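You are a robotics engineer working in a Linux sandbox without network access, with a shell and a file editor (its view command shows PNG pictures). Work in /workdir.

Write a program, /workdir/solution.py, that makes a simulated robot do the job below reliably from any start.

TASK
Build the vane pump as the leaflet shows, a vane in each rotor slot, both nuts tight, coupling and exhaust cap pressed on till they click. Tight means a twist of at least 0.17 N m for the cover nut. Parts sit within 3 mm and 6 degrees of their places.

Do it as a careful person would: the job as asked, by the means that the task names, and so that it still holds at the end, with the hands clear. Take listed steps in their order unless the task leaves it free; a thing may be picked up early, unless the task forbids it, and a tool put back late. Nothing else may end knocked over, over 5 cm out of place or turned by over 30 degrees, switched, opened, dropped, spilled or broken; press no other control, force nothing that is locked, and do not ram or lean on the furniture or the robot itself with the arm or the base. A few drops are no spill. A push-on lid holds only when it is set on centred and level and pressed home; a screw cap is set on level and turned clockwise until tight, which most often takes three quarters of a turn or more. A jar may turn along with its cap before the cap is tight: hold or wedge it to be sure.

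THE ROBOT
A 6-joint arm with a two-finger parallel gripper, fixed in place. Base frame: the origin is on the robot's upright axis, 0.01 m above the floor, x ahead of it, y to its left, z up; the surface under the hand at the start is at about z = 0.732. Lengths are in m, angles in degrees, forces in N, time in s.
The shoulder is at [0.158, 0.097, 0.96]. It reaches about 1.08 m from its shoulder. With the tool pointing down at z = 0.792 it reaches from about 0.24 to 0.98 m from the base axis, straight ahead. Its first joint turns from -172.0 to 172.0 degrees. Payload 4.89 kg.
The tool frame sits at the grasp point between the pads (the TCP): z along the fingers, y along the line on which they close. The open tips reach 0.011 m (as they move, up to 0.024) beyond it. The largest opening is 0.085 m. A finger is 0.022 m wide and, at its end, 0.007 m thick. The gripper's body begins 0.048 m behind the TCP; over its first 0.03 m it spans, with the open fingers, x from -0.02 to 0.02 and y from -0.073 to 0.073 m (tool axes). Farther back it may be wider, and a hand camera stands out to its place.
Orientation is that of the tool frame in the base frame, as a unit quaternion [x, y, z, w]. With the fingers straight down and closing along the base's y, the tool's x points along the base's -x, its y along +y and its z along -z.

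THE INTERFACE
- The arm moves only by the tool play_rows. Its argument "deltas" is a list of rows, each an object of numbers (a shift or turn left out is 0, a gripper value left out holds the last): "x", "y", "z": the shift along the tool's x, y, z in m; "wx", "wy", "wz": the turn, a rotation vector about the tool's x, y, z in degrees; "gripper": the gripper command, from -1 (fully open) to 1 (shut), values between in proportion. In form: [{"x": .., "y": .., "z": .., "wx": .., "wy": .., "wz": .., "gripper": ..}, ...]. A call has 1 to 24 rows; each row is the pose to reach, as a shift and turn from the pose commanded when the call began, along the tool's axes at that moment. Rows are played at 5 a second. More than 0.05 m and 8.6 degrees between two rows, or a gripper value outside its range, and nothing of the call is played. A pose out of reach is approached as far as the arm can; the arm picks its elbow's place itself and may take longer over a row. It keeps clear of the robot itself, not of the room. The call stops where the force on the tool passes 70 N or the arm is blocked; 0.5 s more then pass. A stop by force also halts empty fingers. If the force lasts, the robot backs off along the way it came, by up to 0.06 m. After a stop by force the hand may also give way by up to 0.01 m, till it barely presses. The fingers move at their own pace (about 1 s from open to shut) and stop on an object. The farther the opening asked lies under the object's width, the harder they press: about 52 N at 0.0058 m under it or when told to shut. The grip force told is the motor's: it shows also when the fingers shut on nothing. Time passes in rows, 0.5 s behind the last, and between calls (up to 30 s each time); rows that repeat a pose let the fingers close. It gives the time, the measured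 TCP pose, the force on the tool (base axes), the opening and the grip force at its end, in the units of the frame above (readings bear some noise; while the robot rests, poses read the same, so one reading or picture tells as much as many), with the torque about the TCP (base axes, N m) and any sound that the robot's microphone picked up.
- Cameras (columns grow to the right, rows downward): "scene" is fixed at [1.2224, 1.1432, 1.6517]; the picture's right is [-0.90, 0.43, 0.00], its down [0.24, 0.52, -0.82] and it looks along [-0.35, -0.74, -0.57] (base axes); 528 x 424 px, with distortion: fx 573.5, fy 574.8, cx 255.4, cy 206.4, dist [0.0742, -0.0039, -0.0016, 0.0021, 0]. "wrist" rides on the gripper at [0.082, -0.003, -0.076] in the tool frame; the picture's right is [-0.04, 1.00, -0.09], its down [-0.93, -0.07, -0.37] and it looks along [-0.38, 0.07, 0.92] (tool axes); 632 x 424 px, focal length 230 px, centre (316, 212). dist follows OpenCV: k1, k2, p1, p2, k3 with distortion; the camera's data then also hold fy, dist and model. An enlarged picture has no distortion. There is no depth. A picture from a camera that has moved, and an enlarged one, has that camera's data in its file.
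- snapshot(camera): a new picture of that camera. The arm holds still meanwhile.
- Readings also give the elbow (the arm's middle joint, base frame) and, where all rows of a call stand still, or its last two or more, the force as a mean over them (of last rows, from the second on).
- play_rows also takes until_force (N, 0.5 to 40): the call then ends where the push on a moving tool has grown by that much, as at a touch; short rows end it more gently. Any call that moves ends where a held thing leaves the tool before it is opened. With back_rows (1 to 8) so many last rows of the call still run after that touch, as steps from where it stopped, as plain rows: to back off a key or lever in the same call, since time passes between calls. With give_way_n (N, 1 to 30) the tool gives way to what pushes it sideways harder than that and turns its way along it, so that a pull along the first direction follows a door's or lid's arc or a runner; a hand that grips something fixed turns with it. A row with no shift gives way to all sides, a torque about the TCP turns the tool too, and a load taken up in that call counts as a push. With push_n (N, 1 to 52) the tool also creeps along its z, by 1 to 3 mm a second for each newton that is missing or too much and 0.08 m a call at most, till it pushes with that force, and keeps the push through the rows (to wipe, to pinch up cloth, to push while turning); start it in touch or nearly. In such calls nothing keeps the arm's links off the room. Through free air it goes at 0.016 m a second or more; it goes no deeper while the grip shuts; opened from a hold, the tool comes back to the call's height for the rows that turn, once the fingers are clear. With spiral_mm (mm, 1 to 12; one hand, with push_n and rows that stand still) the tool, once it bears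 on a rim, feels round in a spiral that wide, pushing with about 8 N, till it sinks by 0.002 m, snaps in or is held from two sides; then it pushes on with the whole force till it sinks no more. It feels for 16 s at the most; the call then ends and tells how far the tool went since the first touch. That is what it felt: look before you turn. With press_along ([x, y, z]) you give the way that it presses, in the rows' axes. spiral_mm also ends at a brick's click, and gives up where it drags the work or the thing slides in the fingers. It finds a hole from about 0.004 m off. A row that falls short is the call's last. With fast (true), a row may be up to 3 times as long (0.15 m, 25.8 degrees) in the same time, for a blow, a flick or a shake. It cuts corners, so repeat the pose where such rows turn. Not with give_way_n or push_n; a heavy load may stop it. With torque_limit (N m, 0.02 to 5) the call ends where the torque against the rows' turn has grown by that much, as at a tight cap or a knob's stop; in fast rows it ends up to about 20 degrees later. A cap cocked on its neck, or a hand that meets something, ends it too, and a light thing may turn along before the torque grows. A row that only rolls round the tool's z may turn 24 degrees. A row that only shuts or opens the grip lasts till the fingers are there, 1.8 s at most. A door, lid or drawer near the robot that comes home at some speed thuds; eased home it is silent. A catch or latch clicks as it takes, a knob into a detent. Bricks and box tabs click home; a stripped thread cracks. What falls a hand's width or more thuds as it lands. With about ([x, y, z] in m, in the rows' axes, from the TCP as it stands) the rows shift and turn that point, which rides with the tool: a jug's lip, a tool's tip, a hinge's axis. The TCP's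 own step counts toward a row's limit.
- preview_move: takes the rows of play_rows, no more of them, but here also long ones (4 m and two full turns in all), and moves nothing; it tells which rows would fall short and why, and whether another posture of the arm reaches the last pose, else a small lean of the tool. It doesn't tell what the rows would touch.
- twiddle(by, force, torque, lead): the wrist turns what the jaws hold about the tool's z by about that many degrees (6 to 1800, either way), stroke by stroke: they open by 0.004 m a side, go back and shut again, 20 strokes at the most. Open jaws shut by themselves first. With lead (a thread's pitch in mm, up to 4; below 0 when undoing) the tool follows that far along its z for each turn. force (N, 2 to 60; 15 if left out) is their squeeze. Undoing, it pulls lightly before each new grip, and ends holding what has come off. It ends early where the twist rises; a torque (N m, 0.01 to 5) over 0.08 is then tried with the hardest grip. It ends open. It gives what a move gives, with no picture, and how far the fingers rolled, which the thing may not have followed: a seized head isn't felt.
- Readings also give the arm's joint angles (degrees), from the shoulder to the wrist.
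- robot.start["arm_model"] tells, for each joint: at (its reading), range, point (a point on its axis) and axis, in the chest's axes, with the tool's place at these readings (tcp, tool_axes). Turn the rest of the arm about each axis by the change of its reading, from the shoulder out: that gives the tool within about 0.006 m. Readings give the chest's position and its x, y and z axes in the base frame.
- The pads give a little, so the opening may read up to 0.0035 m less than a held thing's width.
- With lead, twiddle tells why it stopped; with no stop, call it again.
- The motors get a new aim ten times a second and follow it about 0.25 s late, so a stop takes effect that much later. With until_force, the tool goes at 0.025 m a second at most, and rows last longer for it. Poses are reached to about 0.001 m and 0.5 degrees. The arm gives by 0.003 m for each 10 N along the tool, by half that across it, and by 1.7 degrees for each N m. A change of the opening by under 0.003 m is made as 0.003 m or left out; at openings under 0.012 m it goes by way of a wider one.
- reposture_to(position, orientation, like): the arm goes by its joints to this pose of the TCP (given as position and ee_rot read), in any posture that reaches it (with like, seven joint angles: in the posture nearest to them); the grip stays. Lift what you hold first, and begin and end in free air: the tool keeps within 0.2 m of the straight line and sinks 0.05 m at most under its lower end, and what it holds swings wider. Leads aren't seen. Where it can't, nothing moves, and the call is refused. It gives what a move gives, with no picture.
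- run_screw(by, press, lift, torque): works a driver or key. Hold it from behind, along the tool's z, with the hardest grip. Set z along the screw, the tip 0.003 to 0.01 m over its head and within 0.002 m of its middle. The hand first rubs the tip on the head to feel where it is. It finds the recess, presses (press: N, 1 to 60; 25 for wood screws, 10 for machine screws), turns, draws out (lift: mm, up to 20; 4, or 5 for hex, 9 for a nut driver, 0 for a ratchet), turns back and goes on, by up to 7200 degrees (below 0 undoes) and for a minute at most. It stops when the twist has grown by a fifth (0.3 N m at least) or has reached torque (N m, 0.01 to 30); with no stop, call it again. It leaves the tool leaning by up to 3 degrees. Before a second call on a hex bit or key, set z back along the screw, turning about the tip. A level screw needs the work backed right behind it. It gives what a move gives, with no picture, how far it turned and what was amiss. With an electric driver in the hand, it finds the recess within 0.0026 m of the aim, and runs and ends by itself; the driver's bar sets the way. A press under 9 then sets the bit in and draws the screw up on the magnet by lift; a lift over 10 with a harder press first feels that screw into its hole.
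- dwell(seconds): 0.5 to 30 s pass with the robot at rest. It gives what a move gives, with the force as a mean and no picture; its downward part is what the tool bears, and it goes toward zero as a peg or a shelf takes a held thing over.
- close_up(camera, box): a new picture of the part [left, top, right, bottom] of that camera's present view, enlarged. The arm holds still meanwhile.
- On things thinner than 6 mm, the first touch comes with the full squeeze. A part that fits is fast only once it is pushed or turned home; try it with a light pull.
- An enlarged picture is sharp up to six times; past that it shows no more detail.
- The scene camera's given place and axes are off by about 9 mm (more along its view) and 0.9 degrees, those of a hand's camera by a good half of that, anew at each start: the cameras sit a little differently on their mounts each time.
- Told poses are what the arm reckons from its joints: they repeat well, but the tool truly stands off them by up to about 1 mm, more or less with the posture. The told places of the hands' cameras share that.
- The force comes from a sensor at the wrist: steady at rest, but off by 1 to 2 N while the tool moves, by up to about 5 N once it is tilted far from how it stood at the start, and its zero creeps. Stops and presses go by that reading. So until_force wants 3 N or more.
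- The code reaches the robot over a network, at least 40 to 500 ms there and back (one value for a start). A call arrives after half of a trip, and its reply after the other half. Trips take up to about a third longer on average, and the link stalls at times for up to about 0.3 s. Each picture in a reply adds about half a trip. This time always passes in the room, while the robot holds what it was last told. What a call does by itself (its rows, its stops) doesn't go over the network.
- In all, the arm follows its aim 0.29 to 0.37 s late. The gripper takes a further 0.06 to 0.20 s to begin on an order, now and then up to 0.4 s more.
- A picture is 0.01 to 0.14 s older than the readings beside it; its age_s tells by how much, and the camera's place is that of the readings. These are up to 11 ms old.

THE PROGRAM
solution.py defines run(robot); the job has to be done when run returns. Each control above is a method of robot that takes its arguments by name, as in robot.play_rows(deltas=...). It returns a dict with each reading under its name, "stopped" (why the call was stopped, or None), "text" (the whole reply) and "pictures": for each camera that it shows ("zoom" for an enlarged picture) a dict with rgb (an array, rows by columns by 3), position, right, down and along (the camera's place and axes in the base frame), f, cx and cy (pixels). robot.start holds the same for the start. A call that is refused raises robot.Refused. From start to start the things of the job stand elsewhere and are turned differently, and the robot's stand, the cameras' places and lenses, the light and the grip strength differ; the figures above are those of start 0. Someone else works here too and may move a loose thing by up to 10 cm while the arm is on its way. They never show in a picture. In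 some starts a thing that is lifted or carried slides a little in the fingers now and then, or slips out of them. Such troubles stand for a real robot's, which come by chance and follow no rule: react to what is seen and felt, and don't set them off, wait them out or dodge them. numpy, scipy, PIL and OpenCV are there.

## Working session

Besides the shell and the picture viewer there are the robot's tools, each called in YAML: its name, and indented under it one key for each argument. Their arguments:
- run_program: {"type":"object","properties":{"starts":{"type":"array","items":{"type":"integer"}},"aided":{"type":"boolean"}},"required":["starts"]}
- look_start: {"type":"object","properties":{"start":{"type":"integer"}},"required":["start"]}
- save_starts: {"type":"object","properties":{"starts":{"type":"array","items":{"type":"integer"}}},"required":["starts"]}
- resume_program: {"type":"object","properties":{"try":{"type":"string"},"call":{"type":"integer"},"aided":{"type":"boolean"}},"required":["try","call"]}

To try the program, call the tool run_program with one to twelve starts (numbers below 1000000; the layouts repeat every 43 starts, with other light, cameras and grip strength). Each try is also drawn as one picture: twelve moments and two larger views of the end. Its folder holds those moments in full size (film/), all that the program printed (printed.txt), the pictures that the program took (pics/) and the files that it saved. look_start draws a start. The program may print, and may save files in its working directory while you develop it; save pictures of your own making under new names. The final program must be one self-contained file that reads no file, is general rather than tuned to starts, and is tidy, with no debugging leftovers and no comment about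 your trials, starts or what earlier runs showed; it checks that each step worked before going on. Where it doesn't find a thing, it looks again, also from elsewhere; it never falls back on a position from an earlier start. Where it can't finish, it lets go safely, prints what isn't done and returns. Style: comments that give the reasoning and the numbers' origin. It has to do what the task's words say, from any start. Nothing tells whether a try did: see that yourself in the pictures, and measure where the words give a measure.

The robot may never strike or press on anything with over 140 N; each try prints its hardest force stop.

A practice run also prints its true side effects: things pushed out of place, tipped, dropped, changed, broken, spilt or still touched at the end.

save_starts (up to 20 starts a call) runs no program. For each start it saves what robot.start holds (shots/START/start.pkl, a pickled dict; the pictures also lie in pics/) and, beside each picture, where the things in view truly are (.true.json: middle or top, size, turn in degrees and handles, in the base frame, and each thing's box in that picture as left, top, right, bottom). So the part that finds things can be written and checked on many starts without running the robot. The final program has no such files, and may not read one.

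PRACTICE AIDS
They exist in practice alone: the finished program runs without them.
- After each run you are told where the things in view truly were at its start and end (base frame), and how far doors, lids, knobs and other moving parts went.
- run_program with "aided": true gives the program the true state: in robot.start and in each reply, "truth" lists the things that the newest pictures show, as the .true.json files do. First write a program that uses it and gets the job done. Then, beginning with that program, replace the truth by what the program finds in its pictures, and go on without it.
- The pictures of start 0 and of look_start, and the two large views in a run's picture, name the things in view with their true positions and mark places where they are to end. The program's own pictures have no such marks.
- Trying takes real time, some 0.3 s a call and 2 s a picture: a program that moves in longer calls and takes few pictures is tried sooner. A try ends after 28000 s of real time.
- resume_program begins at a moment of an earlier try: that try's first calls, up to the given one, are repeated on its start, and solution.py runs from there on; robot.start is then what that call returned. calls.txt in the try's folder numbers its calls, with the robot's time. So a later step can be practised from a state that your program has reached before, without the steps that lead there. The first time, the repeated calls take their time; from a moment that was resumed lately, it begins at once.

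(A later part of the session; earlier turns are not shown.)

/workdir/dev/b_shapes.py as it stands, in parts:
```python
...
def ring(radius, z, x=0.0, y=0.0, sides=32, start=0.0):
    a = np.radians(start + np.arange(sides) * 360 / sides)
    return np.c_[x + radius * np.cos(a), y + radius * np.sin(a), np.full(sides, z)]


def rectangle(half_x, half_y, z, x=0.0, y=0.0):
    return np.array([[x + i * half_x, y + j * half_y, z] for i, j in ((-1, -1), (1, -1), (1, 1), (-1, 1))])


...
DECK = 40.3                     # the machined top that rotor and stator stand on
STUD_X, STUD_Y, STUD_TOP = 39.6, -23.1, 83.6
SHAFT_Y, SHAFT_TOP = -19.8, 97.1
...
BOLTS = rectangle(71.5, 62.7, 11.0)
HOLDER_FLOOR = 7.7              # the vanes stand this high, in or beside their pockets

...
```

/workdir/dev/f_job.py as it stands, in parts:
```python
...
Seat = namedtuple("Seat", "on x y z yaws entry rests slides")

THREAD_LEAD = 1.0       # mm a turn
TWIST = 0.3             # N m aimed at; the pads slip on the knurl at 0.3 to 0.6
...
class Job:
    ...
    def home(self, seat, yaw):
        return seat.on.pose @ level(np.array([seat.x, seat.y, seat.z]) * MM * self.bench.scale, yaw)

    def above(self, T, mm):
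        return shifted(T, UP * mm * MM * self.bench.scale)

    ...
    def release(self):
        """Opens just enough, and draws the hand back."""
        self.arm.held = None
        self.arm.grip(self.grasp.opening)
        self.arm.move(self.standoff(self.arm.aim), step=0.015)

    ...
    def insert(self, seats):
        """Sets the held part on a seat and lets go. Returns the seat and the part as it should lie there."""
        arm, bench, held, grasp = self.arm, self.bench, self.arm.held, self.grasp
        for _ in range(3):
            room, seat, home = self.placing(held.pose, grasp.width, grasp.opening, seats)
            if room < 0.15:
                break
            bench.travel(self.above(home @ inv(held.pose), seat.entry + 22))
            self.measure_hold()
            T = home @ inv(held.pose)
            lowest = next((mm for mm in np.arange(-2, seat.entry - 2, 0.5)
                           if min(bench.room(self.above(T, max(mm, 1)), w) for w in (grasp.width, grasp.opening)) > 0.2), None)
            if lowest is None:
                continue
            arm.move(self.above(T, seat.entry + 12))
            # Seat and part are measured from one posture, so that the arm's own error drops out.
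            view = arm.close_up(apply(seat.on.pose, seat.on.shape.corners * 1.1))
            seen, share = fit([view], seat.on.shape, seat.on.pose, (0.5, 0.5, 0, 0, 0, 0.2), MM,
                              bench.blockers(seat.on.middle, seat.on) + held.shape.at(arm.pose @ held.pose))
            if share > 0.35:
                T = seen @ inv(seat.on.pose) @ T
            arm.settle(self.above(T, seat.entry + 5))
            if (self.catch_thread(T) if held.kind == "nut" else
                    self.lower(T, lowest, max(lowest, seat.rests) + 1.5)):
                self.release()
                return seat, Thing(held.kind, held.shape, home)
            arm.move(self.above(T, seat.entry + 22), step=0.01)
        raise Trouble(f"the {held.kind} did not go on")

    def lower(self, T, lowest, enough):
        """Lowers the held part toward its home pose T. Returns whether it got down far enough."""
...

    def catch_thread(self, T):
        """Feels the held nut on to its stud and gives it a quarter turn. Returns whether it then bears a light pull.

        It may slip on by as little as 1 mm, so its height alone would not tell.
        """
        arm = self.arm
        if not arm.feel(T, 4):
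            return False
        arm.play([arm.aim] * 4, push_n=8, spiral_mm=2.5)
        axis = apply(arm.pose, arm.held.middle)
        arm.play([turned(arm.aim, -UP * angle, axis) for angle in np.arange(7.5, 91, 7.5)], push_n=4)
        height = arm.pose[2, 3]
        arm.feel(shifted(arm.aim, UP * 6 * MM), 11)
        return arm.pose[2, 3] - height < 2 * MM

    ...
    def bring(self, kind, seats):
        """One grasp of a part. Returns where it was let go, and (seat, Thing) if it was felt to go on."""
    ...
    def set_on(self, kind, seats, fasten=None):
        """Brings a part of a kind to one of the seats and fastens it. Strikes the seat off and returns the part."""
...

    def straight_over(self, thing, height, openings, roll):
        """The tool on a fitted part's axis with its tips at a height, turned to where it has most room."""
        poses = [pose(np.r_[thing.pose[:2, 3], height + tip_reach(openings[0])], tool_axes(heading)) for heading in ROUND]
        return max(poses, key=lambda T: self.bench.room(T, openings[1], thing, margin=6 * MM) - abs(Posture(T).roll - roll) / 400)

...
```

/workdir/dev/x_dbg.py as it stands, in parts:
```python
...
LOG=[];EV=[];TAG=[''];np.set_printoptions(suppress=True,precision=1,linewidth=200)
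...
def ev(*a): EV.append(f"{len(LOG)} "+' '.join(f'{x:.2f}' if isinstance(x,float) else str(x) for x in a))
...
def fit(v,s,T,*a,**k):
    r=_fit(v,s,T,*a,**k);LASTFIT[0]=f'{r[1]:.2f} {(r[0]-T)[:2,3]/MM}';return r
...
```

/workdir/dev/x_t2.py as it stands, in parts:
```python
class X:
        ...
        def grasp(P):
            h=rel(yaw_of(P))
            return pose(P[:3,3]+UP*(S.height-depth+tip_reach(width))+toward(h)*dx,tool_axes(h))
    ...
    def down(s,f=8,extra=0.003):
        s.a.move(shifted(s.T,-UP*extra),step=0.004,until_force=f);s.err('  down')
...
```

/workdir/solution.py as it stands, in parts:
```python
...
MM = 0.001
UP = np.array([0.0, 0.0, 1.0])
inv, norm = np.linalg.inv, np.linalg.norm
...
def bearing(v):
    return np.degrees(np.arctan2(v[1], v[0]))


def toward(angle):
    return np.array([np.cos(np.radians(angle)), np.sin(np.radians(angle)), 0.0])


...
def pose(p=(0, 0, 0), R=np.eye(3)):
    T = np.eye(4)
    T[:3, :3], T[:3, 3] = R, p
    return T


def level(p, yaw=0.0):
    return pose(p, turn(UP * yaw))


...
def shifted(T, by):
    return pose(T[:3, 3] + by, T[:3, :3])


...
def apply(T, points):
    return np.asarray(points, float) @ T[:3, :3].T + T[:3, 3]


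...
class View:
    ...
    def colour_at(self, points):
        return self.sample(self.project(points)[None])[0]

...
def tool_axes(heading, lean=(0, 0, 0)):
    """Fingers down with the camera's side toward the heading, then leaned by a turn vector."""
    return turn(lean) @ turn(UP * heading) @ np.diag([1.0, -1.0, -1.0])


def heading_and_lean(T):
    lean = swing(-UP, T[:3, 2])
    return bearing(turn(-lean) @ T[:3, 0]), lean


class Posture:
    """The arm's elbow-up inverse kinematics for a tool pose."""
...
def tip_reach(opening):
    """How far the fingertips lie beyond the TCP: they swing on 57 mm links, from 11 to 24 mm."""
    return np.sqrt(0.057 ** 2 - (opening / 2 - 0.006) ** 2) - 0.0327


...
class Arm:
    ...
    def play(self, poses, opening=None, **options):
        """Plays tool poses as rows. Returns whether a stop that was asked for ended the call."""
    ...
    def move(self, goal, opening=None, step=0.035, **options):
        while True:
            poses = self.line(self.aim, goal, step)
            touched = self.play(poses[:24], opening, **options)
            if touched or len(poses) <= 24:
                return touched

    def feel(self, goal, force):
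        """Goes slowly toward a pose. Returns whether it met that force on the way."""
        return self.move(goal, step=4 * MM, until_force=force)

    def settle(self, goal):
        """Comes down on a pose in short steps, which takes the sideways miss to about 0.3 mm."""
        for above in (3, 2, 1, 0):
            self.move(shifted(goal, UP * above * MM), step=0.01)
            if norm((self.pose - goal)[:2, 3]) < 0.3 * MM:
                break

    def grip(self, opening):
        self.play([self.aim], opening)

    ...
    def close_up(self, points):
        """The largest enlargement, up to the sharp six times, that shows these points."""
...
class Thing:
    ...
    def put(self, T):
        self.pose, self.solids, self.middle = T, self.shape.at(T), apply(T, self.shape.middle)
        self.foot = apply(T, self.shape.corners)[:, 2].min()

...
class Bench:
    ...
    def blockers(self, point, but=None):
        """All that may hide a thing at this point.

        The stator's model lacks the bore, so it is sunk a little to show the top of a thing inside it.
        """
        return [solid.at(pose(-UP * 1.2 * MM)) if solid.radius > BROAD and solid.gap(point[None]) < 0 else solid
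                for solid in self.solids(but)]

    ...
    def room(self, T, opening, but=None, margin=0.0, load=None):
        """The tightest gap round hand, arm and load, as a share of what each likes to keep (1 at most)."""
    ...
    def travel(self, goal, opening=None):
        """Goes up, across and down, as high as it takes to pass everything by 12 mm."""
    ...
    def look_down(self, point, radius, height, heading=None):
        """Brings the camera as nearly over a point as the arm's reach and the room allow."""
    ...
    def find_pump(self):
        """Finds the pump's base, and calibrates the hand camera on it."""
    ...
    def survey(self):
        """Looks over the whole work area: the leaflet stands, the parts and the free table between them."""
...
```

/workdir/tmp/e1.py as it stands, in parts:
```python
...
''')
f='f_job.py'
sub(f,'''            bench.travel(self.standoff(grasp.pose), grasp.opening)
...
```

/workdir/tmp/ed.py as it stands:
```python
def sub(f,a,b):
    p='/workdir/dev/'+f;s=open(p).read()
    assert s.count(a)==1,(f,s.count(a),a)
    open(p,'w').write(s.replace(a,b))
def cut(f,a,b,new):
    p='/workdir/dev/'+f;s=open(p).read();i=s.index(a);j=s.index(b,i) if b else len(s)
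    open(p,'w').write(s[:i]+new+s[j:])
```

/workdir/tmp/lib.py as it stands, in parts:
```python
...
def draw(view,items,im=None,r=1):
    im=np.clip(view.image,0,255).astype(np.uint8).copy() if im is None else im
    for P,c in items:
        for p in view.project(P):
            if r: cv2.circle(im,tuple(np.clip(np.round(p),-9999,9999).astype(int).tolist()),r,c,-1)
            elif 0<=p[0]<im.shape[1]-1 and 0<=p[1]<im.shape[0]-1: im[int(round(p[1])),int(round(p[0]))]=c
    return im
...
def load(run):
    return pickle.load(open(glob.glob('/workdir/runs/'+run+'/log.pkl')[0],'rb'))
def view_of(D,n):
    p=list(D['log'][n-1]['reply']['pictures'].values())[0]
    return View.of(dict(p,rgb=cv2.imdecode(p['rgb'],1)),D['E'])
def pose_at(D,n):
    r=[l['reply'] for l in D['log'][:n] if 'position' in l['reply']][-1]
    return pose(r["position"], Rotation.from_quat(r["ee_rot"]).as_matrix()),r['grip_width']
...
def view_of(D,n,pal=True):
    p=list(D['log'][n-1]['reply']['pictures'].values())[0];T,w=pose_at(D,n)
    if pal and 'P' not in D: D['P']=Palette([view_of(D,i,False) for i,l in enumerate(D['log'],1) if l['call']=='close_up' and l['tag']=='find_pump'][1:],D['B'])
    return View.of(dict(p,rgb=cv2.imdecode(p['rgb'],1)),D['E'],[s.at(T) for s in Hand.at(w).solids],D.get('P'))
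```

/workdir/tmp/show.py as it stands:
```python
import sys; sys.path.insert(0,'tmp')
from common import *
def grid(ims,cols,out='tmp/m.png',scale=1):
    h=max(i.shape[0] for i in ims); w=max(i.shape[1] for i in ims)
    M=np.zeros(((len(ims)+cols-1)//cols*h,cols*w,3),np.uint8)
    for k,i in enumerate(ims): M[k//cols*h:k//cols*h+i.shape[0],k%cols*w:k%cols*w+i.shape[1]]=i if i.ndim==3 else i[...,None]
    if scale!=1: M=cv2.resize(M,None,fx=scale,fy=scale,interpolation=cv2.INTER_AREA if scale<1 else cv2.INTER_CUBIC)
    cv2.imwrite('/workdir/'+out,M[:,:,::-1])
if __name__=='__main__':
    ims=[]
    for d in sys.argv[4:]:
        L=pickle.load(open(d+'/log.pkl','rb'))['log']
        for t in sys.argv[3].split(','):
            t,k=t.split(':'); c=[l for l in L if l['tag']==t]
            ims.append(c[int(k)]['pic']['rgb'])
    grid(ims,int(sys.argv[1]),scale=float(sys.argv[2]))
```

```bash
cd /workdir && cat > tmp/t_v5.py <<'EOF'
from lib import *
ims=[]
for run in ('025_start14','025_start27','028_start3','028_start38','028_start33','021_start18'):
    D=load(run)
    ns=[int(l.split()[0]) for l in open('runs/'+run+'/events.txt') if l.split()[1:3] in(['seen','vane'],['unseen','vane'])]
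    if not ns: continue
    v=view_of(D,ns[-1],False);ims.append(draw(v,[]))
grid([cv2.cvtColor(i,cv2.COLOR_RGB2BGR)[...,::-1] for i in ims],3,scale=0.7)
EOF
python tmp/t_v5.py
```

```text
(no output)
```

View /workdir/tmp/m.png

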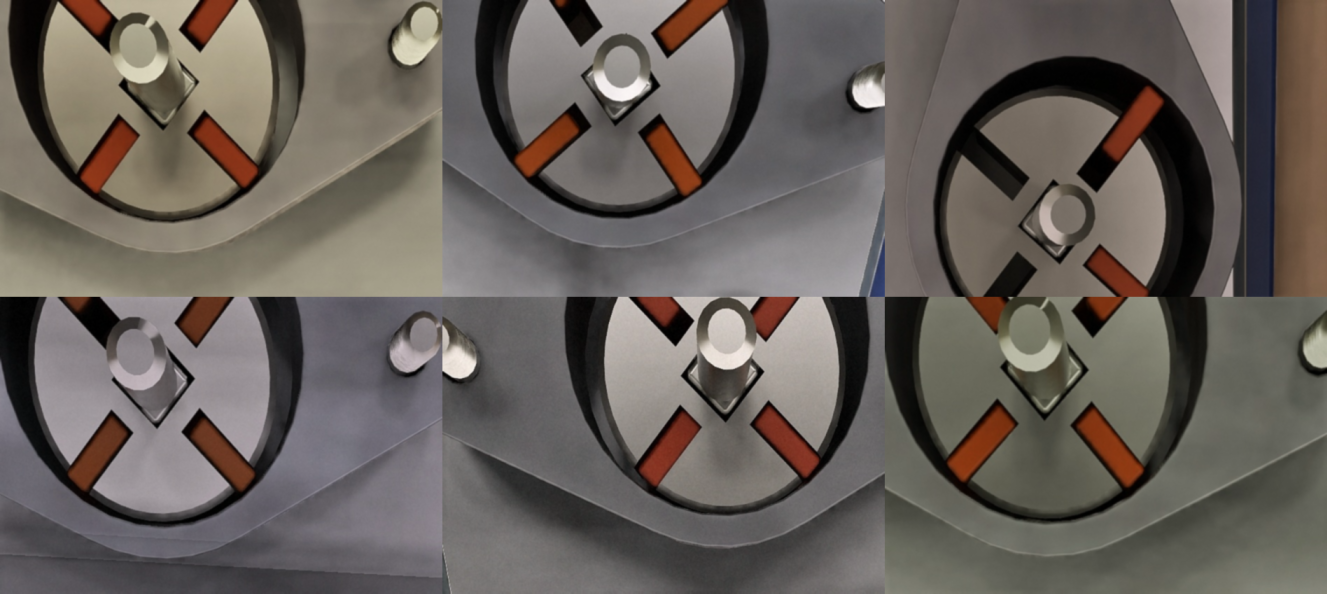

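```bash
cd /workdir && cat tmp/ed.py | head -20; python - <<'EOF'
import sys;sys.path.insert(0,'tmp')
from ed import *
sub('f_job.py','''    def straight_over(self''','''    def slid_out(self, slot):
        """How far a vane stands out of a slot, in mm, by its top in a picture. None if the slot shows empty."""
        rotor, k = slot.on, self.bench.scale * MM
        view = self.arm.close_up(apply(rotor.pose, ring(30, 27) * k))
        seen, _ = fit([view], rotor.shape, rotor.pose, (1, 1, 0, 0, 0, 2), 1.5 * MM, self.bench.blockers(rotor.middle, rotor))
        radii = np.arange(6, 27, 0.1)
        line = apply(seen, (np.outer(radii, toward(slot.yaws[0])) + 27 * UP) * k)
        brown = radii[view.palette(view.colour_at(line))["brown"] > 0.5]
        return brown.mean() - VANE_RADIUS if len(brown) > 70 else None      # 7 of its 11.5 mm

    def draw_in(self, slot, out, goal=-0.5):
        """Sets one corner of a fingertip on a vane, which lies flush with the rotor, and draws it inward."""
        arm, bench, k = self.arm, self.bench, self.bench.scale * MM
        outward, opening, ways = slot.on.pose[:3, :3] @ toward(slot.yaws[0]), 0.06, []
        # Pressed near its outer end, it slides rather than tips.
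        spot = slot.on.pose[:3, 3] + ((VANE_RADIUS + out + 3.5 * np.sign(out - goal)) * outward + 27 * UP) * k
        for spin, side in itertools.product((90, -90), (15, -15)):
            R = tool_axes(bearing(outward) + spin, 12 * np.cross(UP, outward) + side * outward)
            corners = rectangle(11 * MM, opening / 2 + 6.5 * MM, tip_reach(opening)) @ R.T
            ways.append(pose(spot - corners[corners[:, 2].argmin()], R))
        T = max(ways, key=lambda T: bench.room(self.above(T, 4), opening) - abs(Posture(T).roll) / 1000)
        ev('room', [round(bench.room(self.above(T, 4), opening), 2) for T in ways])
        bench.travel(self.above(T, 45), opening)
        arm.settle(self.above(T, 5))
        arm.feel(self.above(T, -2), 3)
        arm.play([shifted(arm.aim, -outward * mm * k) for mm in np.linspace(0, out - goal, 12)], push_n=4,
                 press_along=(-UP @ T[:3, :3]).tolist())
        arm.move(shifted(arm.aim, UP * 0.045), step=0.01)

    def straight_over(self''')
sub('b_shapes.py','HOLDER_FLOOR = 7.7 ','VANE_RADIUS = 13.45             # a vane\'s middle, when its edge is flush with the rotor\nHOLDER_FLOOR = 7.7 ')
EOF
cat > dev/x_e2.py <<'EOF'

def steps(self):
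    bench=self.bench;arm=self.arm
    bench.find_pump();bench.survey();base=bench.base;k=bench.scale*MM
    rotor=self.set_on("rotor",[Seat(base,0,SHAFT_Y,DECK,[45,135,225,315],SHAFT_TOP-DECK,0,0)])
    self.set_on("stator", [Seat(base, 0, STUD_Y, DECK, (0, 180), STUD_TOP - DECK, 0, 0)])
    slots=[Seat(rotor,*17.5*toward(a)[:2],0.3,(a,a+180),27.2,0,18) for a in (0,90,180,270) if rotor.pose[:3,:3]@toward(a)@base.pose[:3,1]<0];out=[]
    def look(slot):
        F=rotor.pose@level((0,0,0),slot.yaws[0])
        bench.look_down(apply(F,[0.015,0,0])-0.02*toward(bench.front),0.03,0.2)
        m=self.slid_out(slot)
        t=min([t for t in LOG[-1]['reply']['truth'] if t['name']=='pump vane'],key=lambda t:norm(t['centre']-apply(F,[0.017,0,0.013])))
        out.append(f"{m or 99:.1f}({apply(inv(F),t['centre'])[0]/k-13.45:.1f})");return m
    for _ in range(2):
        try: near,felt=self.bring('vane',slots)
        except Trouble as e: out.append(f'{e}');continue
        if not felt: continue
        slot,thing=felt;slots.remove(slot);bench.fitted.append(thing)
        for _ in range(5):
            m=look(slot)
            if m is None: break
            self.draw_in(slot,m,-0.5 if m>1.5 else 6.5)
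        look(slot);out.append('|')
    print(' '.join(out))
    return []
Job.steps=steps
EOF
cat dev/[a-f]_*.py dev/x_dbg.py dev/x_e2.py > solution.py && python -c "import solution"
```

```text
def sub(f,a,b):
    p='/workdir/dev/'+f;s=open(p).read()
    assert s.count(a)==1,(f,s.count(a),a)
    open(p,'w').write(s.replace(a,b))
def cut(f,a,b,new):
    p='/workdir/dev/'+f;s=open(p).read();i=s.index(a);j=s.index(b,i) if b else len(s)
    open(p,'w').write(s[:i]+new+s[j:])
```

run_program:
  starts: [17,19]
  aided: true

```text
start 17: the program ran to its end; ended at 431 s after 235 calls; force stops 0; side effects: none; picture: runs/032_start17/film.png
truly, at the start (base frame, m): slotted rotor middle [0.83, -0.082, 0.753], turned -8.0 degrees; iron stator middle [0.955, 0.24, 0.753], turned 72.0 degrees; pump cover middle [0.893, 0.123, 0.748], turned -131.0 degrees; pump vane middle [0.614, -0.091, 0.761], turned 66.0 degrees; pump vane middle [0.609, -0.126, 0.761], turned 42.0 degrees; pump vane middle [0.586, -0.15, 0.761], turned 42.0 degrees; pump vane middle [0.564, -0.165, 0.761], turned 51.0 degrees; inlet strainer middle [0.529, -0.2, 0.751], turned -123.0 degrees; cover nut middle [0.564, -0.083, 0.749], turned -139.0 degrees; cover nut middle [0.574, 0.033, 0.749], turned 34.0 degrees; drive coupling middle [0.444, -0.108, 0.751], turned 122.0 degrees; exhaust cap middle [0.755, 0.159, 0.75], turned 61.0 degrees; vane holder middle [0.597, -0.125, 0.748], turned -129.0 degrees
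truly, at the end (base frame, m): slotted rotor middle [0.761, 0.014, 0.794], turned -1.0 degrees; iron stator middle [0.759, 0.017, 0.794], turned 45.0 degrees; pump cover middle [0.893, 0.123, 0.748], turned -131.0 degrees; pump vane middle [0.762, 0.03, 0.794], turned 179.0 degrees; pump vane middle [0.609, -0.126, 0.761], turned 42.0 degrees; pump vane middle [0.586, -0.15, 0.761], turned 42.0 degrees; pump vane middle [0.742, 0.015, 0.794], turned -91.0 degrees; inlet strainer middle [0.529, -0.2, 0.751], turned -123.0 degrees; cover nut middle [0.564, -0.083, 0.749], turned -139.0 degrees; cover nut middle [0.574, 0.033, 0.749], turned 34.0 degrees; drive coupling middle [0.444, -0.108, 0.751], turned 122.0 degrees; exhaust cap middle [0.755, 0.159, 0.75], turned 61.0 degrees; vane holder middle [0.597, -0.125, 0.748], turned -129.0 degrees
1.2(0.5) 1.7(1.5) 1.6(1.5) 1.2(0.5) 2.3(2.5) 1.9(1.5) | 4.7(4.6) 5.2(4.6) 5.4(5.6) 5.6(5.6) 5.5(5.6) 5.5(5.6) |
Not fitted: rotor, stator, vane, vane, vane, vane, cover, nut, nut, coupling, cap, strainer.
real 305 cpu 15

start 19: the program ran to its end; ended at 443 s after 239 calls; force stops 0; side effects: none; picture: runs/032_start19/film.png
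truly, at the start (base frame, m): slotted rotor middle [0.751, 0.236, 0.76], turned -122.0 degrees; iron stator middle [0.876, 0.383, 0.76], turned -74.0 degrees; pump cover middle [0.94, 0.253, 0.755], turned -43.0 degrees; pump vane middle [0.617, -0.075, 0.767], turned -124.0 degrees; pump vane middle [0.601, -0.083, 0.767], turned 58.0 degrees; pump vane middle [0.594, -0.107, 0.767], turned 61.0 degrees; pump vane middle [0.551, -0.145, 0.767], turned 48.0 degrees; inlet strainer middle [0.85, 0.001, 0.758], turned 96.0 degrees; cover nut middle [0.8, -0.068, 0.756], turned -8.0 degrees; cover nut middle [0.657, 0.094, 0.756], turned -86.0 degrees; drive coupling middle [0.537, 0.062, 0.758], turned -111.0 degrees; exhaust cap middle [0.786, 0.297, 0.757], turned 132.0 degrees; vane holder middle [0.592, -0.097, 0.755], turned -123.0 degrees
truly, at the end (base frame, m): slotted rotor middle [0.794, 0.127, 0.799], turned -95.0 degrees; iron stator middle [0.792, 0.129, 0.8], turned -140.0 degrees; pump cover middle [0.94, 0.253, 0.755], turned -43.0 degrees; pump vane middle [0.617, -0.075, 0.767], turned -124.0 degrees; pump vane middle [0.601, -0.083, 0.767], turned 58.0 degrees; pump vane middle [0.778, 0.128, 0.799], turned 84.0 degrees; pump vane middle [0.795, 0.145, 0.799], turned -4.0 degrees; inlet strainer middle [0.85, 0.001, 0.758], turned 96.0 degrees; cover nut middle [0.8, -0.068, 0.756], turned -8.0 degrees; cover nut middle [0.657, 0.094, 0.756], turned -86.0 degrees; drive coupling middle [0.537, 0.062, 0.758], turned -111.0 degrees; exhaust cap middle [0.786, 0.297, 0.757], turned 132.0 degrees
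2.8(2.9) 2.7(2.9) 2.8(2.9) 2.8(2.9) 3.0(2.9) 2.9(2.9) | 1.6(0.9) 1.6(0.9) 1.4(0.9) 4.7(5.0) 5.2(5.0) 5.2(5.0) |
Not fitted: rotor, stator, vane, vane, vane, vane, cover, nut, nut, coupling, cap, strainer.
real 330 cpu 17
```

```bash
cd /workdir && cat > tmp/t_v6.py <<'EOF'
from lib import *
for run in sys.argv[1:]:
    D=load(run);L=D['log'];R=D['fitted'][0][1];k=D['s']*MM;print('==',run)
    for l in open('runs/'+run+'/events.txt'):
        if l.split()[1]=='room':
            n=int(l.split()[0]);print(l.strip())
            m=next(i for i in range(n,len(L)) if 'push_n' in L[i]['kw'])
            F=None
            for i in range(m-1,m+2):
                r=L[i]['reply'];T,w=pose_at(D,i+1);c=apply(T,rectangle(11*MM,w/2+6.5*MM,tip_reach(w)));c=c[c[:,2].argmin()]
                if F is None: F=R@level((0,0,0),round(bearing(apply(inv(R),c))/90)*90)
                t=min([t for t in r['truth'] if t['name']=='pump vane'],key=lambda t:norm(t['centre']-apply(F,[0.017,0,0.013])))
                print('   ',i+1,'corner',(apply(inv(F),c)/k).round(1),'F',(np.array(r['contact_force'])@F[:3,:3]).round(1),w,'vane',(apply(inv(F),t['centre'])/k).round(1),t['tilt'])
EOF
python tmp/t_v6.py 032_start17 032_start19 | sed 's/np.float64//g' | head -64
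```

```text
== 032_start17
126 room [(0.4), (0.4), -1.0, (0.4)]
    132 corner [11.5  0.4 26.3] F [-0.2 -0.1  1.3] 0.06 vane [14.   0.  13.7] 0
    133 corner [16.2 -0.5 24.2] F [0.1 0.6 1.9] 0.06 vane [14.  -1.  13.7] 1
    134 corner [16.4  0.2 68. ] F [ 0.6 -0.1 -1. ] 0.06 vane [15.  -1.  13.7] 0
136 room [1.0, 1.0, -1.0, 1.0]
    142 corner [18.8 -0.5 26.5] F [-0.  -0.3  0.9] 0.06 vane [15.  -1.  13.7] 0
    143 corner [17.8 -1.  26.3] F [1.7 0.2 4.4] 0.06 vane [14.  -1.  13.7] 2
    144 corner [16.9 -0.5 68.8] F [ 1.1  0.4 -0.7] 0.06 vane [15.  -1.  13.7] 0
146 room [1.0, 1.0, -1.0, 1.0]
    151 corner [18.6  0.3 26.5] F [0.2 0.3 1.1] 0.06 vane [15.  -1.  13.7] 0
    152 corner [17.4 -0.5 26.1] F [1.6 0.4 4.3] 0.06 vane [14.  -1.  13.7] 2
    153 corner [16.5  0.3 69.3] F [ 0.5  0.3 -0.8] 0.06 vane [14.  -1.  13.7] 0
155 room [(0.4), (0.4), -1.0, (0.4)]
    158 corner [11.2  0.2 26.7] F [0.6 0.3 1. ] 0.06 vane [14.  -1.  13.7] 1
    159 corner [16.8 -0.1 24.3] F [0.  0.2 2.3] 0.06 vane [15.  -1.  13.7] 0
    160 corner [17.   0.1 67.6] F [ 0.9  0.1 -1.1] 0.06 vane [16.  -1.  13.7] 0
162 room [1.0, 1.0, -1.0, 1.0]
    168 corner [19.6 -0.1 26.7] F [0.7 0.6 0.9] 0.06 vane [16.  -1.  13.7] 0
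    169 corner [17.1 -0.4 26.5] F [2.3 0.4 3.2] 0.06 vane [14.  -1.  13.7] 5
    170 corner [17.1 -0.5 69.5] F [ 0.9  0.3 -0.7] 0.06 vane [15.  -1.  13.7] 0
196 room [1.0, 1.0, 1.0, 1.0]
    199 corner [21.5  0.3 26.2] F [-1.1  0.1  2.1] 0.06 vane [18.  -0.2 13.7] 0
    200 corner [17.2  0.1 26.4] F [-0.5  0.   4.5] 0.0605 vane [16.  -0.2 14.7] 9
    201 corner [16.5 -0.2 69.8] F [-1.2  0.3 -0.6] 0.06 vane [18.  -0.2 13.7] 0
203 room [1.0, 1.0, 1.0, 1.0]
    206 corner [22.4  0.1 26.4] F [-0.9  0.   1.4] 0.06 vane [18.  -0.2 13.7] 0
    207 corner [17.1 -0.2 26.7] F [-0.8  0.1  3.9] 0.0605 vane [16.  -0.2 14.7] 11
    208 corner [16.4  0.2 69. ] F [-1.2  0.5 -0.9] 0.06 vane [19.  -0.2 13.7] 0
210 room [1.0, 1.0, 1.0, 1.0]
    213 corner [22.4  0.1 26.3] F [-1.3  0.3  1.9] 0.06 vane [19.  -0.2 13.7] 0
    214 corner [17.  -0.  26.7] F [-1.   0.8  4.4] 0.0605 vane [16.  -0.2 14.7] 12
    215 corner [16.8  0.2 69.6] F [-1.2  0.2 -0.7] 0.06 vane [19.  -0.2 13.7] 0
217 room [1.0, 1.0, 1.0, 1.0]
    222 corner [22.9 -0.3 26.3] F [-1.5  0.2  0.7] 0.06 vane [19.  -0.2 13.7] 0
    223 corner [17.2  0.6 26.7] F [-0.7  0.   4.1] 0.0605 vane [16.  -0.2 14.7] 12
    224 corner [16.7  0.1 69.3] F [-1.9  0.6 -0.4] 0.06 vane [19.  -0.2 13.7] 0
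226 room [1.0, 1.0, 1.0, 1.0]
    229 corner [22.6  0.7 26.5] F [-1.5  0.1  1.2] 0.06 vane [19.  -0.2 13.7] 0
    230 corner [16.8  1.1 26.6] F [-0.5  0.1  4.1] 0.06 vane [16.  -0.2 14.7] 12
    231 corner [16.7  0.5 69.1] F [-1.8  0.2 -0.7] 0.06 vane [19.  -0.2 13.7] 0
== 032_start19
137 room [1.0, 1.0, 1.0, 1.0]
    142 corner [19.6 -0.1 26.2] F [-1.   0.5  3.4] 0.0599 vane [16.4  0.5 13.7] 1
    143 corner [17.  -0.3 26.4] F [0.6 0.3 3.7] 0.0599 vane [15.3  0.4 14.7] 5
    144 corner [16.2 -0.5 70.9] F [-0.2 -0.2 -0.5] 0.0599 vane [16.4  0.5 13.7] 0
146 room [1.0, 1.0, 1.0, 1.0]
    149 corner [20.2 -0.2 26.5] F [-0.4  0.2  2.4] 0.0599 vane [16.4  0.5 13.7] 0
    150 corner [16.6 -0.1 26.6] F [0.6 0.5 3.5] 0.0599 vane [14.3  0.3 14.7] 7
    151 corner [16.7 -0.3 70.9] F [-0.3 -0.8 -0.4] 0.0599 vane [16.4  0.5 13.7] 0
153 room [1.0, 1.0, 1.0, 1.0]
    158 corner [19.7  0.2 26.2] F [-1.2 -0.4  3.7] 0.0599 vane [16.4  0.5 13.7] 0
    159 corner [16.6 -0.4 26.4] F [ 0.1 -0.2  4. ] 0.0599 vane [14.3  0.3 14.7] 6
    160 corner [16.8 -0.3 70.9] F [ 0.1 -0.2  0. ] 0.0599 vane [16.4  0.5 13.7] 0
162 room [1.0, 1.0, 1.0, 1.0]
    165 corner [19.5  0.1 26.2] F [-1.3 -0.3  4.1] 0.0599 vane [16.4  0.5 13.7] 0
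    166 corner [16.5 -0.4 26.7] F [ 0.1 -0.6  4. ] 0.0599 vane [14.3  0.3 14.7] 6
    167 corner [16.7 -0.6 72.4] F [-0.7 -0.7  0.5] 0.0599 vane [16.4  0.5 13.7] 0
169 room [1.0, 1.0, 1.0, 1.0]
    175 corner [20.1 -0.3 26.2] F [-0.5 -0.1  4. ] 0.0599 vane [16.4  0.5 13.7] 0
    176 corner [16.6 -0.4 26.7] F [-0.   0.4  3.7] 0.0599 vane [14.3  0.3 14.7] 7
    177 corner [16.9 -0.4 70.8] F [-0.8  0.  -0.1] 0.0599 vane [16.4  0.5 13.7] 0
202 room [1.0, 1.0, -1.0, -1.0]
    205 corner [18.7 -0.1 26.4] F [ 0.  -0.5  2.9] 0.0603 vane [14.4  0.2 13.7] 0
```

```bash
cd /workdir; python - <<'EOF'
import sys;sys.path.insert(0,'tmp')
from ed import *
cut('f_job.py','    def draw_in(','    def straight_over(','')
sub('f_job.py','''            if (self.catch_thread(T) if held.kind == "nut" else
                    self.lower(T, lowest, max(lowest, seat.rests) + 1.5)):
                self.release()
                return seat, Thing(held.kind, held.shape, home)
            arm.move(self.above(T, seat.entry + 22), step=0.01)
''','''            is_on = self.catch_thread(T) if held.kind == "nut" else self.lower(T, lowest, max(lowest, seat.rests) + 1.5)
            if is_on and held.kind == "vane" and (home - seat.on.pose)[:3, 3] @ toward(bench.front) > 0:
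                is_on = self.ease_in(home)
            if is_on:
                self.release()
                return seat, Thing(held.kind, held.shape, home)
            arm.move(self.above(home @ inv(held.pose), seat.entry + 22), step=0.01)
''')
sub('f_job.py','''    def catch_thread(self''','''    def ease_in(self, home):
        """Stands a vane that has found its slot on the rotor, takes it by its very top and lowers it again.

        Let go from higher up, it may bounce outward, and on the stator's wide side it has 6 mm of room for that.
        Returns whether it got down.
        """
        arm, held, k = self.arm, self.arm.held, self.bench.scale * MM
        slot = shifted(home, (arm.pose @ held.pose - home)[:3, 3] * [1, 1, 0])
        outward, aside = (axis * np.sign(axis @ toward(self.bench.front)) for axis in home[:3, :2].T)
        stand = shifted(self.above(slot, 27), aside * 5.5 * k)
        for T in (self.above(slot, 36), self.above(stand, 9)):
            arm.move(T @ inv(held.pose), step=0.01)
        arm.feel(self.above(stand, -3) @ inv(held.pose), 3)
        arm.held = None
        arm.grip(self.grasp.opening)
        tcp = stand[:3, 3] + outward * 4 * MM + UP * (held.shape.height - TOP_GRIP * MM + tip_reach(self.grasp.width))
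        arm.move(pose(tcp, tool_axes(heading_and_lean(arm.aim)[0])), step=0.005)
        arm.grip(0)
        hold = inv(arm.pose) @ stand
        hold[1, 3] = 0      # closing has centred it between the pads
        held.put(hold)
        arm.held = held
        arm.move(self.above(arm.aim, 4))
        arm.settle(self.above(slot @ inv(hold), 29))
        return self.lower(slot @ inv(hold), TOP_GRIP, TOP_GRIP + 2)

    def catch_thread(self''')
sub('f_job.py','THREAD_LEAD = 1.0 ','TOP_GRIP = 2.5          # mm of a vane between the pads: too little to carry it by, enough to lower it\nTHREAD_LEAD = 1.0 ')
EOF
cat > dev/x_e2.py <<'EOF'

def steps(self):
    bench=self.bench;arm=self.arm
    bench.find_pump();bench.survey();base=bench.base;k=bench.scale*MM
    rotor=self.set_on("rotor",[Seat(base,0,SHAFT_Y,DECK,[45,135,225,315],SHAFT_TOP-DECK,0,0)])
    self.set_on("stator", [Seat(base, 0, STUD_Y, DECK, (0, 180), STUD_TOP - DECK, 0, 0)])
    slots=[Seat(rotor,*13.8*toward(a)[:2],0.3,(a,a+180),27.2,0,18) for a in (0,90,180,270) if rotor.pose[:3,:3]@toward(a)@base.pose[:3,1]<0];out=[]
    def look(slot):
        F=rotor.pose@level((0,0,0),slot.yaws[0])
        bench.look_down(apply(F,[0.015,0,0])-0.02*toward(bench.front),0.03,0.2)
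        m=self.slid_out(slot)
        t=min([t for t in LOG[-1]['reply']['truth'] if t['name']=='pump vane'],key=lambda t:norm(t['centre']-apply(F,[0.017,0,0.013])))
        out.append(f"{m or 99:.1f}({apply(inv(F),t['centre'])[0]/k-13.45:.1f})");return m
    for _ in range(4):
        if not slots: break
        try: near,felt=self.bring('vane',slots)
        except Trouble as e: out.append(f'{e}');continue
        if not felt: continue
        slot,thing=felt;slots.remove(slot);bench.fitted.append(thing)
        look(slot)
    print(' '.join(out))
    return []
Job.steps=steps
EOF
cat dev/[a-f]_*.py dev/x_dbg.py dev/x_e2.py > solution.py && python -c "import solution"
```

```text
(no output)
```

run_program:
  starts: [17,19,3,38]
  aided: true

```text
start 17: the program ran to its end; ended at 486 s after 260 calls; force stops 0; side effects: none; picture: runs/033_start17/film.png
truly, at the start (base frame, m): slotted rotor middle [0.83, -0.082, 0.753], turned -8.0 degrees; iron stator middle [0.955, 0.24, 0.753], turned 72.0 degrees; pump cover middle [0.893, 0.123, 0.748], turned -131.0 degrees; pump vane middle [0.614, -0.091, 0.761], turned 66.0 degrees; pump vane middle [0.609, -0.126, 0.761], turned 42.0 degrees; pump vane middle [0.586, -0.15, 0.761], turned 42.0 degrees; pump vane middle [0.564, -0.165, 0.761], turned 51.0 degrees; inlet strainer middle [0.529, -0.2, 0.751], turned -123.0 degrees; cover nut middle [0.564, -0.083, 0.749], turned -139.0 degrees; cover nut middle [0.574, 0.033, 0.749], turned 34.0 degrees; drive coupling middle [0.444, -0.108, 0.751], turned 122.0 degrees; exhaust cap middle [0.755, 0.159, 0.75], turned 61.0 degrees; vane holder middle [0.597, -0.125, 0.748], turned -129.0 degrees
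truly, at the end (base frame, m): slotted rotor middle [0.761, 0.015, 0.794], turned -4.0 degrees; iron stator middle [0.759, 0.017, 0.794], turned 45.0 degrees; pump cover middle [0.893, 0.123, 0.748], turned -131.0 degrees; pump vane middle [0.778, 0.027, 0.81], turned -152.0 degrees; pump vane middle [0.547, -0.309, 0.753], turned 89.0 degrees; pump vane middle [0.649, 0.1, 0.753], turned 90.0 degrees; pump vane middle [0.748, 0.022, 0.817], turned 86.0 degrees; inlet strainer middle [0.529, -0.2, 0.751], turned -123.0 degrees; cover nut middle [0.564, -0.083, 0.749], turned -139.0 degrees; cover nut middle [0.574, 0.033, 0.749], turned 34.0 degrees; drive coupling middle [0.444, -0.108, 0.751], turned 122.0 degrees; exhaust cap middle [0.755, 0.159, 0.75], turned 61.0 degrees; vane holder middle [0.597, -0.125, 0.748], turned -129.0 degrees
the vane did not go on; taking it anew
the vane did not go on; taking it anew
stopped in row 1: the held thing left the tool; the commanded pose is now the measured one stopped in row 1: the held thing left the tool; the commanded pose is now the measured one
Not fitted: rotor, stator, vane, vane, vane, vane, cover, nut, nut, coupling, cap, strainer.
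real 557 cpu 17

start 19: the program ran to its end; ended at 426 s after 258 calls; force stops 0; side effects: none; picture: runs/033_start19/film.png
truly, at the start (base frame, m): slotted rotor middle [0.751, 0.236, 0.76], turned -122.0 degrees; iron stator middle [0.876, 0.383, 0.76], turned -74.0 degrees; pump cover middle [0.94, 0.253, 0.755], turned -43.0 degrees; pump vane middle [0.617, -0.075, 0.767], turned -124.0 degrees; pump vane middle [0.601, -0.083, 0.767], turned 58.0 degrees; pump vane middle [0.594, -0.107, 0.767], turned 61.0 degrees; pump vane middle [0.551, -0.145, 0.767], turned 48.0 degrees; inlet strainer middle [0.85, 0.001, 0.758], turned 96.0 degrees; cover nut middle [0.8, -0.068, 0.756], turned -8.0 degrees; cover nut middle [0.657, 0.094, 0.756], turned -86.0 degrees; drive coupling middle [0.537, 0.062, 0.758], turned -111.0 degrees; exhaust cap middle [0.786, 0.297, 0.757], turned 132.0 degrees; vane holder middle [0.592, -0.097, 0.755], turned -123.0 degrees
truly, at the end (base frame, m): slotted rotor middle [0.794, 0.127, 0.799], turned -95.0 degrees; iron stator middle [0.791, 0.129, 0.8], turned -140.0 degrees; pump cover middle [0.94, 0.253, 0.755], turned -43.0 degrees; pump vane middle [0.79, 0.142, 0.814], turned 122.0 degrees; pump vane middle [0.511, -0.034, 0.76], turned 85.0 degrees; pump vane middle [0.787, 0.115, 0.815], turned 99.0 degrees; pump vane middle [0.674, 0.208, 0.76], turned 86.0 degrees; inlet strainer middle [0.85, 0.001, 0.758], turned 96.0 degrees; cover nut middle [0.8, -0.068, 0.756], turned -8.0 degrees; cover nut middle [0.657, 0.094, 0.756], turned -86.0 degrees; drive coupling middle [0.537, 0.062, 0.758], turned -111.0 degrees; exhaust cap middle [0.786, 0.297, 0.757], turned 132.0 degrees
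the vane did not go on; taking it anew
the vane did not go on; taking it anew
stopped in row 1: the held thing left the tool; the commanded pose is now the measured one stopped in row 1: the held thing left the tool; the commanded pose is now the measured one
Not fitted: rotor, stator, vane, vane, vane, vane, cover, nut, nut, coupling, cap, strainer.
real 488 cpu 18

start 3: the program ran to its end; ended at 372 s after 211 calls; force stops 0; side effects: none; picture: runs/033_start3/film.png
truly, at the start (base frame, m): slotted rotor middle [0.487, 0.026, 0.751], turned -142.0 degrees; iron stator middle [0.636, 0.011, 0.751], turned -8.0 degrees; pump cover middle [0.998, 0.33, 0.745], turned -48.0 degrees; pump vane middle [0.728, -0.138, 0.759], turned -157.0 degrees; pump vane middle [0.708, -0.134, 0.759], turned 27.0 degrees; pump vane middle [0.689, -0.165, 0.759], turned 37.0 degrees; pump vane middle [0.661, -0.182, 0.759], turned 20.0 degrees; inlet strainer middle [0.56, -0.164, 0.748], turned 59.0 degrees; cover nut middle [0.759, -0.032, 0.747], turned -149.0 degrees; cover nut middle [0.761, 0.224, 0.747], turned 69.0 degrees; drive coupling middle [0.916, 0.15, 0.749], turned -110.0 degrees; exhaust cap middle [0.628, 0.155, 0.747], turned -158.0 degrees; vane holder middle [0.69, -0.161, 0.745], turned -149.0 degrees
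truly, at the end (base frame, m): slotted rotor middle [0.789, 0.078, 0.792], turned -99.0 degrees; iron stator middle [0.787, 0.081, 0.792], turned 39.0 degrees; pump cover middle [0.998, 0.33, 0.745], turned -48.0 degrees; pump vane middle [0.773, 0.086, 0.82], turned -96.0 degrees; pump vane middle [0.727, 0.157, 0.739], turned 167.0 degrees; pump vane middle [0.797, 0.091, 0.808], turned 30.0 degrees; pump vane middle [0.694, 0.229, 0.739], turned 67.0 degrees; inlet strainer middle [0.56, -0.164, 0.748], turned 59.0 degrees; cover nut middle [0.759, -0.032, 0.747], turned -149.0 degrees; cover nut middle [0.761, 0.224, 0.747], turned 69.0 degrees; drive coupling middle [0.916, 0.15, 0.749], turned -110.0 degrees; exhaust cap middle [0.628, 0.155, 0.747], turned -158.0 degrees
the vane slipped out of the fingers the vane slipped out of the fingers the vane slipped out of the fingers the vane slipped out of the fingers
Not fitted: rotor, stator, vane, vane, vane, vane, cover, nut, nut, coupling, cap, strainer.
real 423 cpu 16

start 38: the program ran to its end; ended at 604 s after 280 calls; force stops 0; side effects: none; picture: runs/033_start38/film.png
truly, at the start (base frame, m): slotted rotor middle [0.684, -0.031, 0.76], turned -164.0 degrees; iron stator middle [1.119, 0.065, 0.76], turned 150.0 degrees; pump cover middle [0.97, 0.157, 0.754], turned -97.0 degrees; pump vane middle [0.645, -0.166, 0.767], turned 16.0 degrees; pump vane middle [0.61, -0.196, 0.767], turned 27.0 degrees; pump vane middle [0.576, -0.211, 0.767], turned 28.0 degrees; pump vane middle [0.56, -0.234, 0.767], turned 29.0 degrees; inlet strainer middle [0.748, -0.206, 0.757], turned 96.0 degrees; cover nut middle [0.571, -0.075, 0.756], turned -35.0 degrees; cover nut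 middle [0.641, -0.088, 0.756], turned -91.0 degrees; drive coupling middle [0.963, 0.015, 0.758], turned -66.0 degrees; exhaust cap middle [0.727, 0.024, 0.756], turned 28.0 degrees
truly, at the end (base frame, m): slotted rotor middle [0.844, -0.014, 0.8], turned 178.0 degrees; iron stator middle [0.841, -0.012, 0.8], turned -140.0 degrees; pump cover middle [0.97, 0.157, 0.754], turned -97.0 degrees; pump vane middle [0.593, -0.334, 0.76], turned 86.0 degrees; pump vane middle [0.784, 0.118, 0.76], turned 85.0 degrees; pump vane middle [0.828, 0.003, 0.816], turned 127.0 degrees; pump vane middle [0.81, 0.056, 0.748], turned -88.0 degrees; inlet strainer middle [0.748, -0.206, 0.757], turned 96.0 degrees; cover nut middle [0.571, -0.075, 0.756], turned -35.0 degrees; cover nut middle [0.641, -0.088, 0.756], turned -91.0 degrees; drive coupling middle [0.963, 0.015, 0.758], turned -66.0 degrees; exhaust cap middle [0.727, 0.024, 0.756], turned 28.0 degrees
the vane did not go on; taking it anew
the vane did not go on; taking it anew
the vane slipped out of the fingers stopped in row 1: the held thing left the tool; the commanded pose is now the measured one
Not fitted: rotor, stator, vane, vane, vane, vane, cover, nut, nut, coupling, cap, strainer.
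real 641 cpu 17
```

```bash
cd /workdir && cat > tmp/t_v7.py <<'EOF'
from lib import *
# t_v7.py run nth count : calls after the nth vane pick's first lower
run=sys.argv[1];D=load(run);L=D['log'];R=D['fitted'][0][1];k=D['s']*MM
ns=[];new=False
for l in open('runs/'+run+'/events.txt'):
    w=l.split()
    if w[1:3]==['picked','vane']: new=True
    if w[1] in('lower','LOWER') and new: ns.append(int(w[0]));new=False
n=ns[int(sys.argv[2])];T,w=pose_at(D,n);F=R@level((0,0,0),round(bearing(apply(inv(R),T[:3,3]))/90)*90)
for i in range(n-1,n+int(sys.argv[3])):
    r=L[i]['reply'];T,w=pose_at(D,i+1)
    if 'position' not in r: continue
    vs=[t for t in r['truth'] if t['name']=='pump vane']
    t=min(vs,key=lambda t:norm(t['centre']-apply(F,[0.017,0,0.025]))) if vs else dict(centre=F[:3,3],tilt=-1)
    print(i+1,'tip',(apply(inv(F)@T,[0,0,tip_reach(w)])/k).round(1),'F',(np.array(r['contact_force'])@F[:3,:3]).round(1),w,'vane',(apply(inv(F),t['centre'])/k).round(1),t['tilt'],[a for a in L[i]['kw'] if a!='deltas'],(r['stopped'] or '')[:30])
EOF
python tmp/t_v7.py 033_start17 0 17; echo; python tmp/t_v7.py 033_start19 0 15
```

```text
117 tip [18.   0.3 28.3] F [ 0.5 -0.4  0.1] 0.0039 vane [13.   0.1 30.4] 0 ['until_force'] 
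118 tip [18.5  0.1 47.9] F [ 0.3 -0.4 -0.8] 0.0039 vane [14.   0.1 49.3] 0 [] 
119 tip [17.6  5.8 47.5] F [ 0.3 -0.9 -0.3] 0.0039 vane [13.   6.1 49.3] 0 [] 
120 tip [17.5  5.4 38.9] F [ 0.3 -0.2  0.5] 0.0039 vane [13.   5.1 40.4] 0 ['until_force'] stopped in row 5: the force on
121 tip [17.5  5.4 38.8] F [ 0.1 -0.3 -0. ] 0.008 vane [13.   5.1 40.4] 0 [] 
122 tip [17.8  5.8 51.3] F [-0.2 -0.1 -0.2] 0.008 vane [13.   5.1 40.4] 0 [] 
123 tip [17.8  5.9 51.5] F [ 0.7 -0.2 -0.4] 0.0 vane [ 12.  -16.8  29.4] 91 [] stopped in row 1: the held thi
124 tip [17.7  5.6 85.5] F [ 0.2 -0.3 -0.2] 0.0 vane [ 12.  -16.8  29.4] 91 [] 
125 tip [-232.9  143.6   84.2] F [ 0.3 -0.8 -0.1] 0.008 vane [ 12.  -16.8  29.4] 91 [] 
126 tip [-232.6  143.8   63.8] F [ 0.5 -0.3 -0.4] 0.008 vane [ 12.  -16.8  29.4] 91 [] 
128 tip [-176.3  200.2   24.1] F [-0.4 -0.6  0.1] 0.008 vane [ 12.  -16.8  29.4] 91 [] 
130 tip [-176.3  200.4    3.7] F [ 0.2 -0.4 -0.2] 0.008 vane [ 12.  -16.8  29.4] 91 [] 
131 tip [-176.2  200.3    0.6] F [-0.3 -0.4 -0.4] 0.008 vane [ 12.  -16.8  29.4] 91 [] 
132 tip [-176.4  200.3   -0.2] F [-0.1 -0.3 -0.1] 0.008 vane [ 12.  -16.8  29.4] 91 [] 
133 tip [-175.5  200.    -2.1] F [ 0.3 -0.2 -0.2] 0.008 vane [ 12.  -16.8  29.4] 91 [] 
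134 tip [-176.4  200.5   -3.1] F [-0.1 -0.4 -0. ] 0.008 vane [ 12.  -16.8  29.4] 91 [] 

119 tip [17.8  0.5 28.1] F [0.  0.7 1.2] 0.0037 vane [13.3  1.1 30. ] 0 ['until_force'] 
120 tip [17.8  0.5 48.7] F [-0.1  0.7  0.2] 0.0037 vane [13.3  1.1 50.5] 0 [] 
121 tip [17.7 -4.9 48.8] F [0.1 0.4 0.3] 0.0037 vane [13.8 -5.  50.5] 0 [] 
122 tip [17.4 -4.9 39. ] F [-0.4 -0.   1. ] 0.0037 vane [12.8 -5.1 41.3] 0 ['until_force'] stopped in row 5: the force on
123 tip [17.6 -5.  38.8] F [-0.1 -0.1  1.1] 0.0081 vane [12.8 -5.1 41.3] 0 [] 
124 tip [18.  -4.9 51.5] F [-0.   0.2 -0.2] 0.0081 vane [12.8 -5.1 41.3] 0 [] 
125 tip [18.  -4.9 51.7] F [0.5 0.1 0.8] 0.0 vane [ 4.1 12.7 30. ] 89 [] stopped in row 1: the held thi
126 tip [17.8 -4.8 88.9] F [-0.1  0.9  0.7] 0.0 vane [ 4.1 12.7 30. ] 89 [] 
127 tip [165.7 348.2  88. ] F [-0.2 -0.2 -0.3] 0.0081 vane [ 4.1 12.7 30. ] 89 [] 
128 tip [165.9 348.2  66.6] F [-0.3  0.1  1.1] 0.0081 vane [ 4.1 12.7 30. ] 89 [] 
130 tip [228.1 295.3  25.8] F [-0.9  0.9  0.8] 0.0081 vane [ 4.1 12.7 30. ] 89 [] 
132 tip [229.  294.7   3.4] F [-0.2  0.3  0.9] 0.0081 vane [ 4.1 12.7 30. ] 89 [] 
133 tip [229.  295.2   0.2] F [-0.5  0.1  1.5] 0.0081 vane [ 4.1 12.7 30. ] 89 [] 
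134 tip [228.9 295.  -20.5] F [-0.   0.   0.8] 0.0081 vane [ 4.1 12.7 30. ] 89 ['until_force'] 
```

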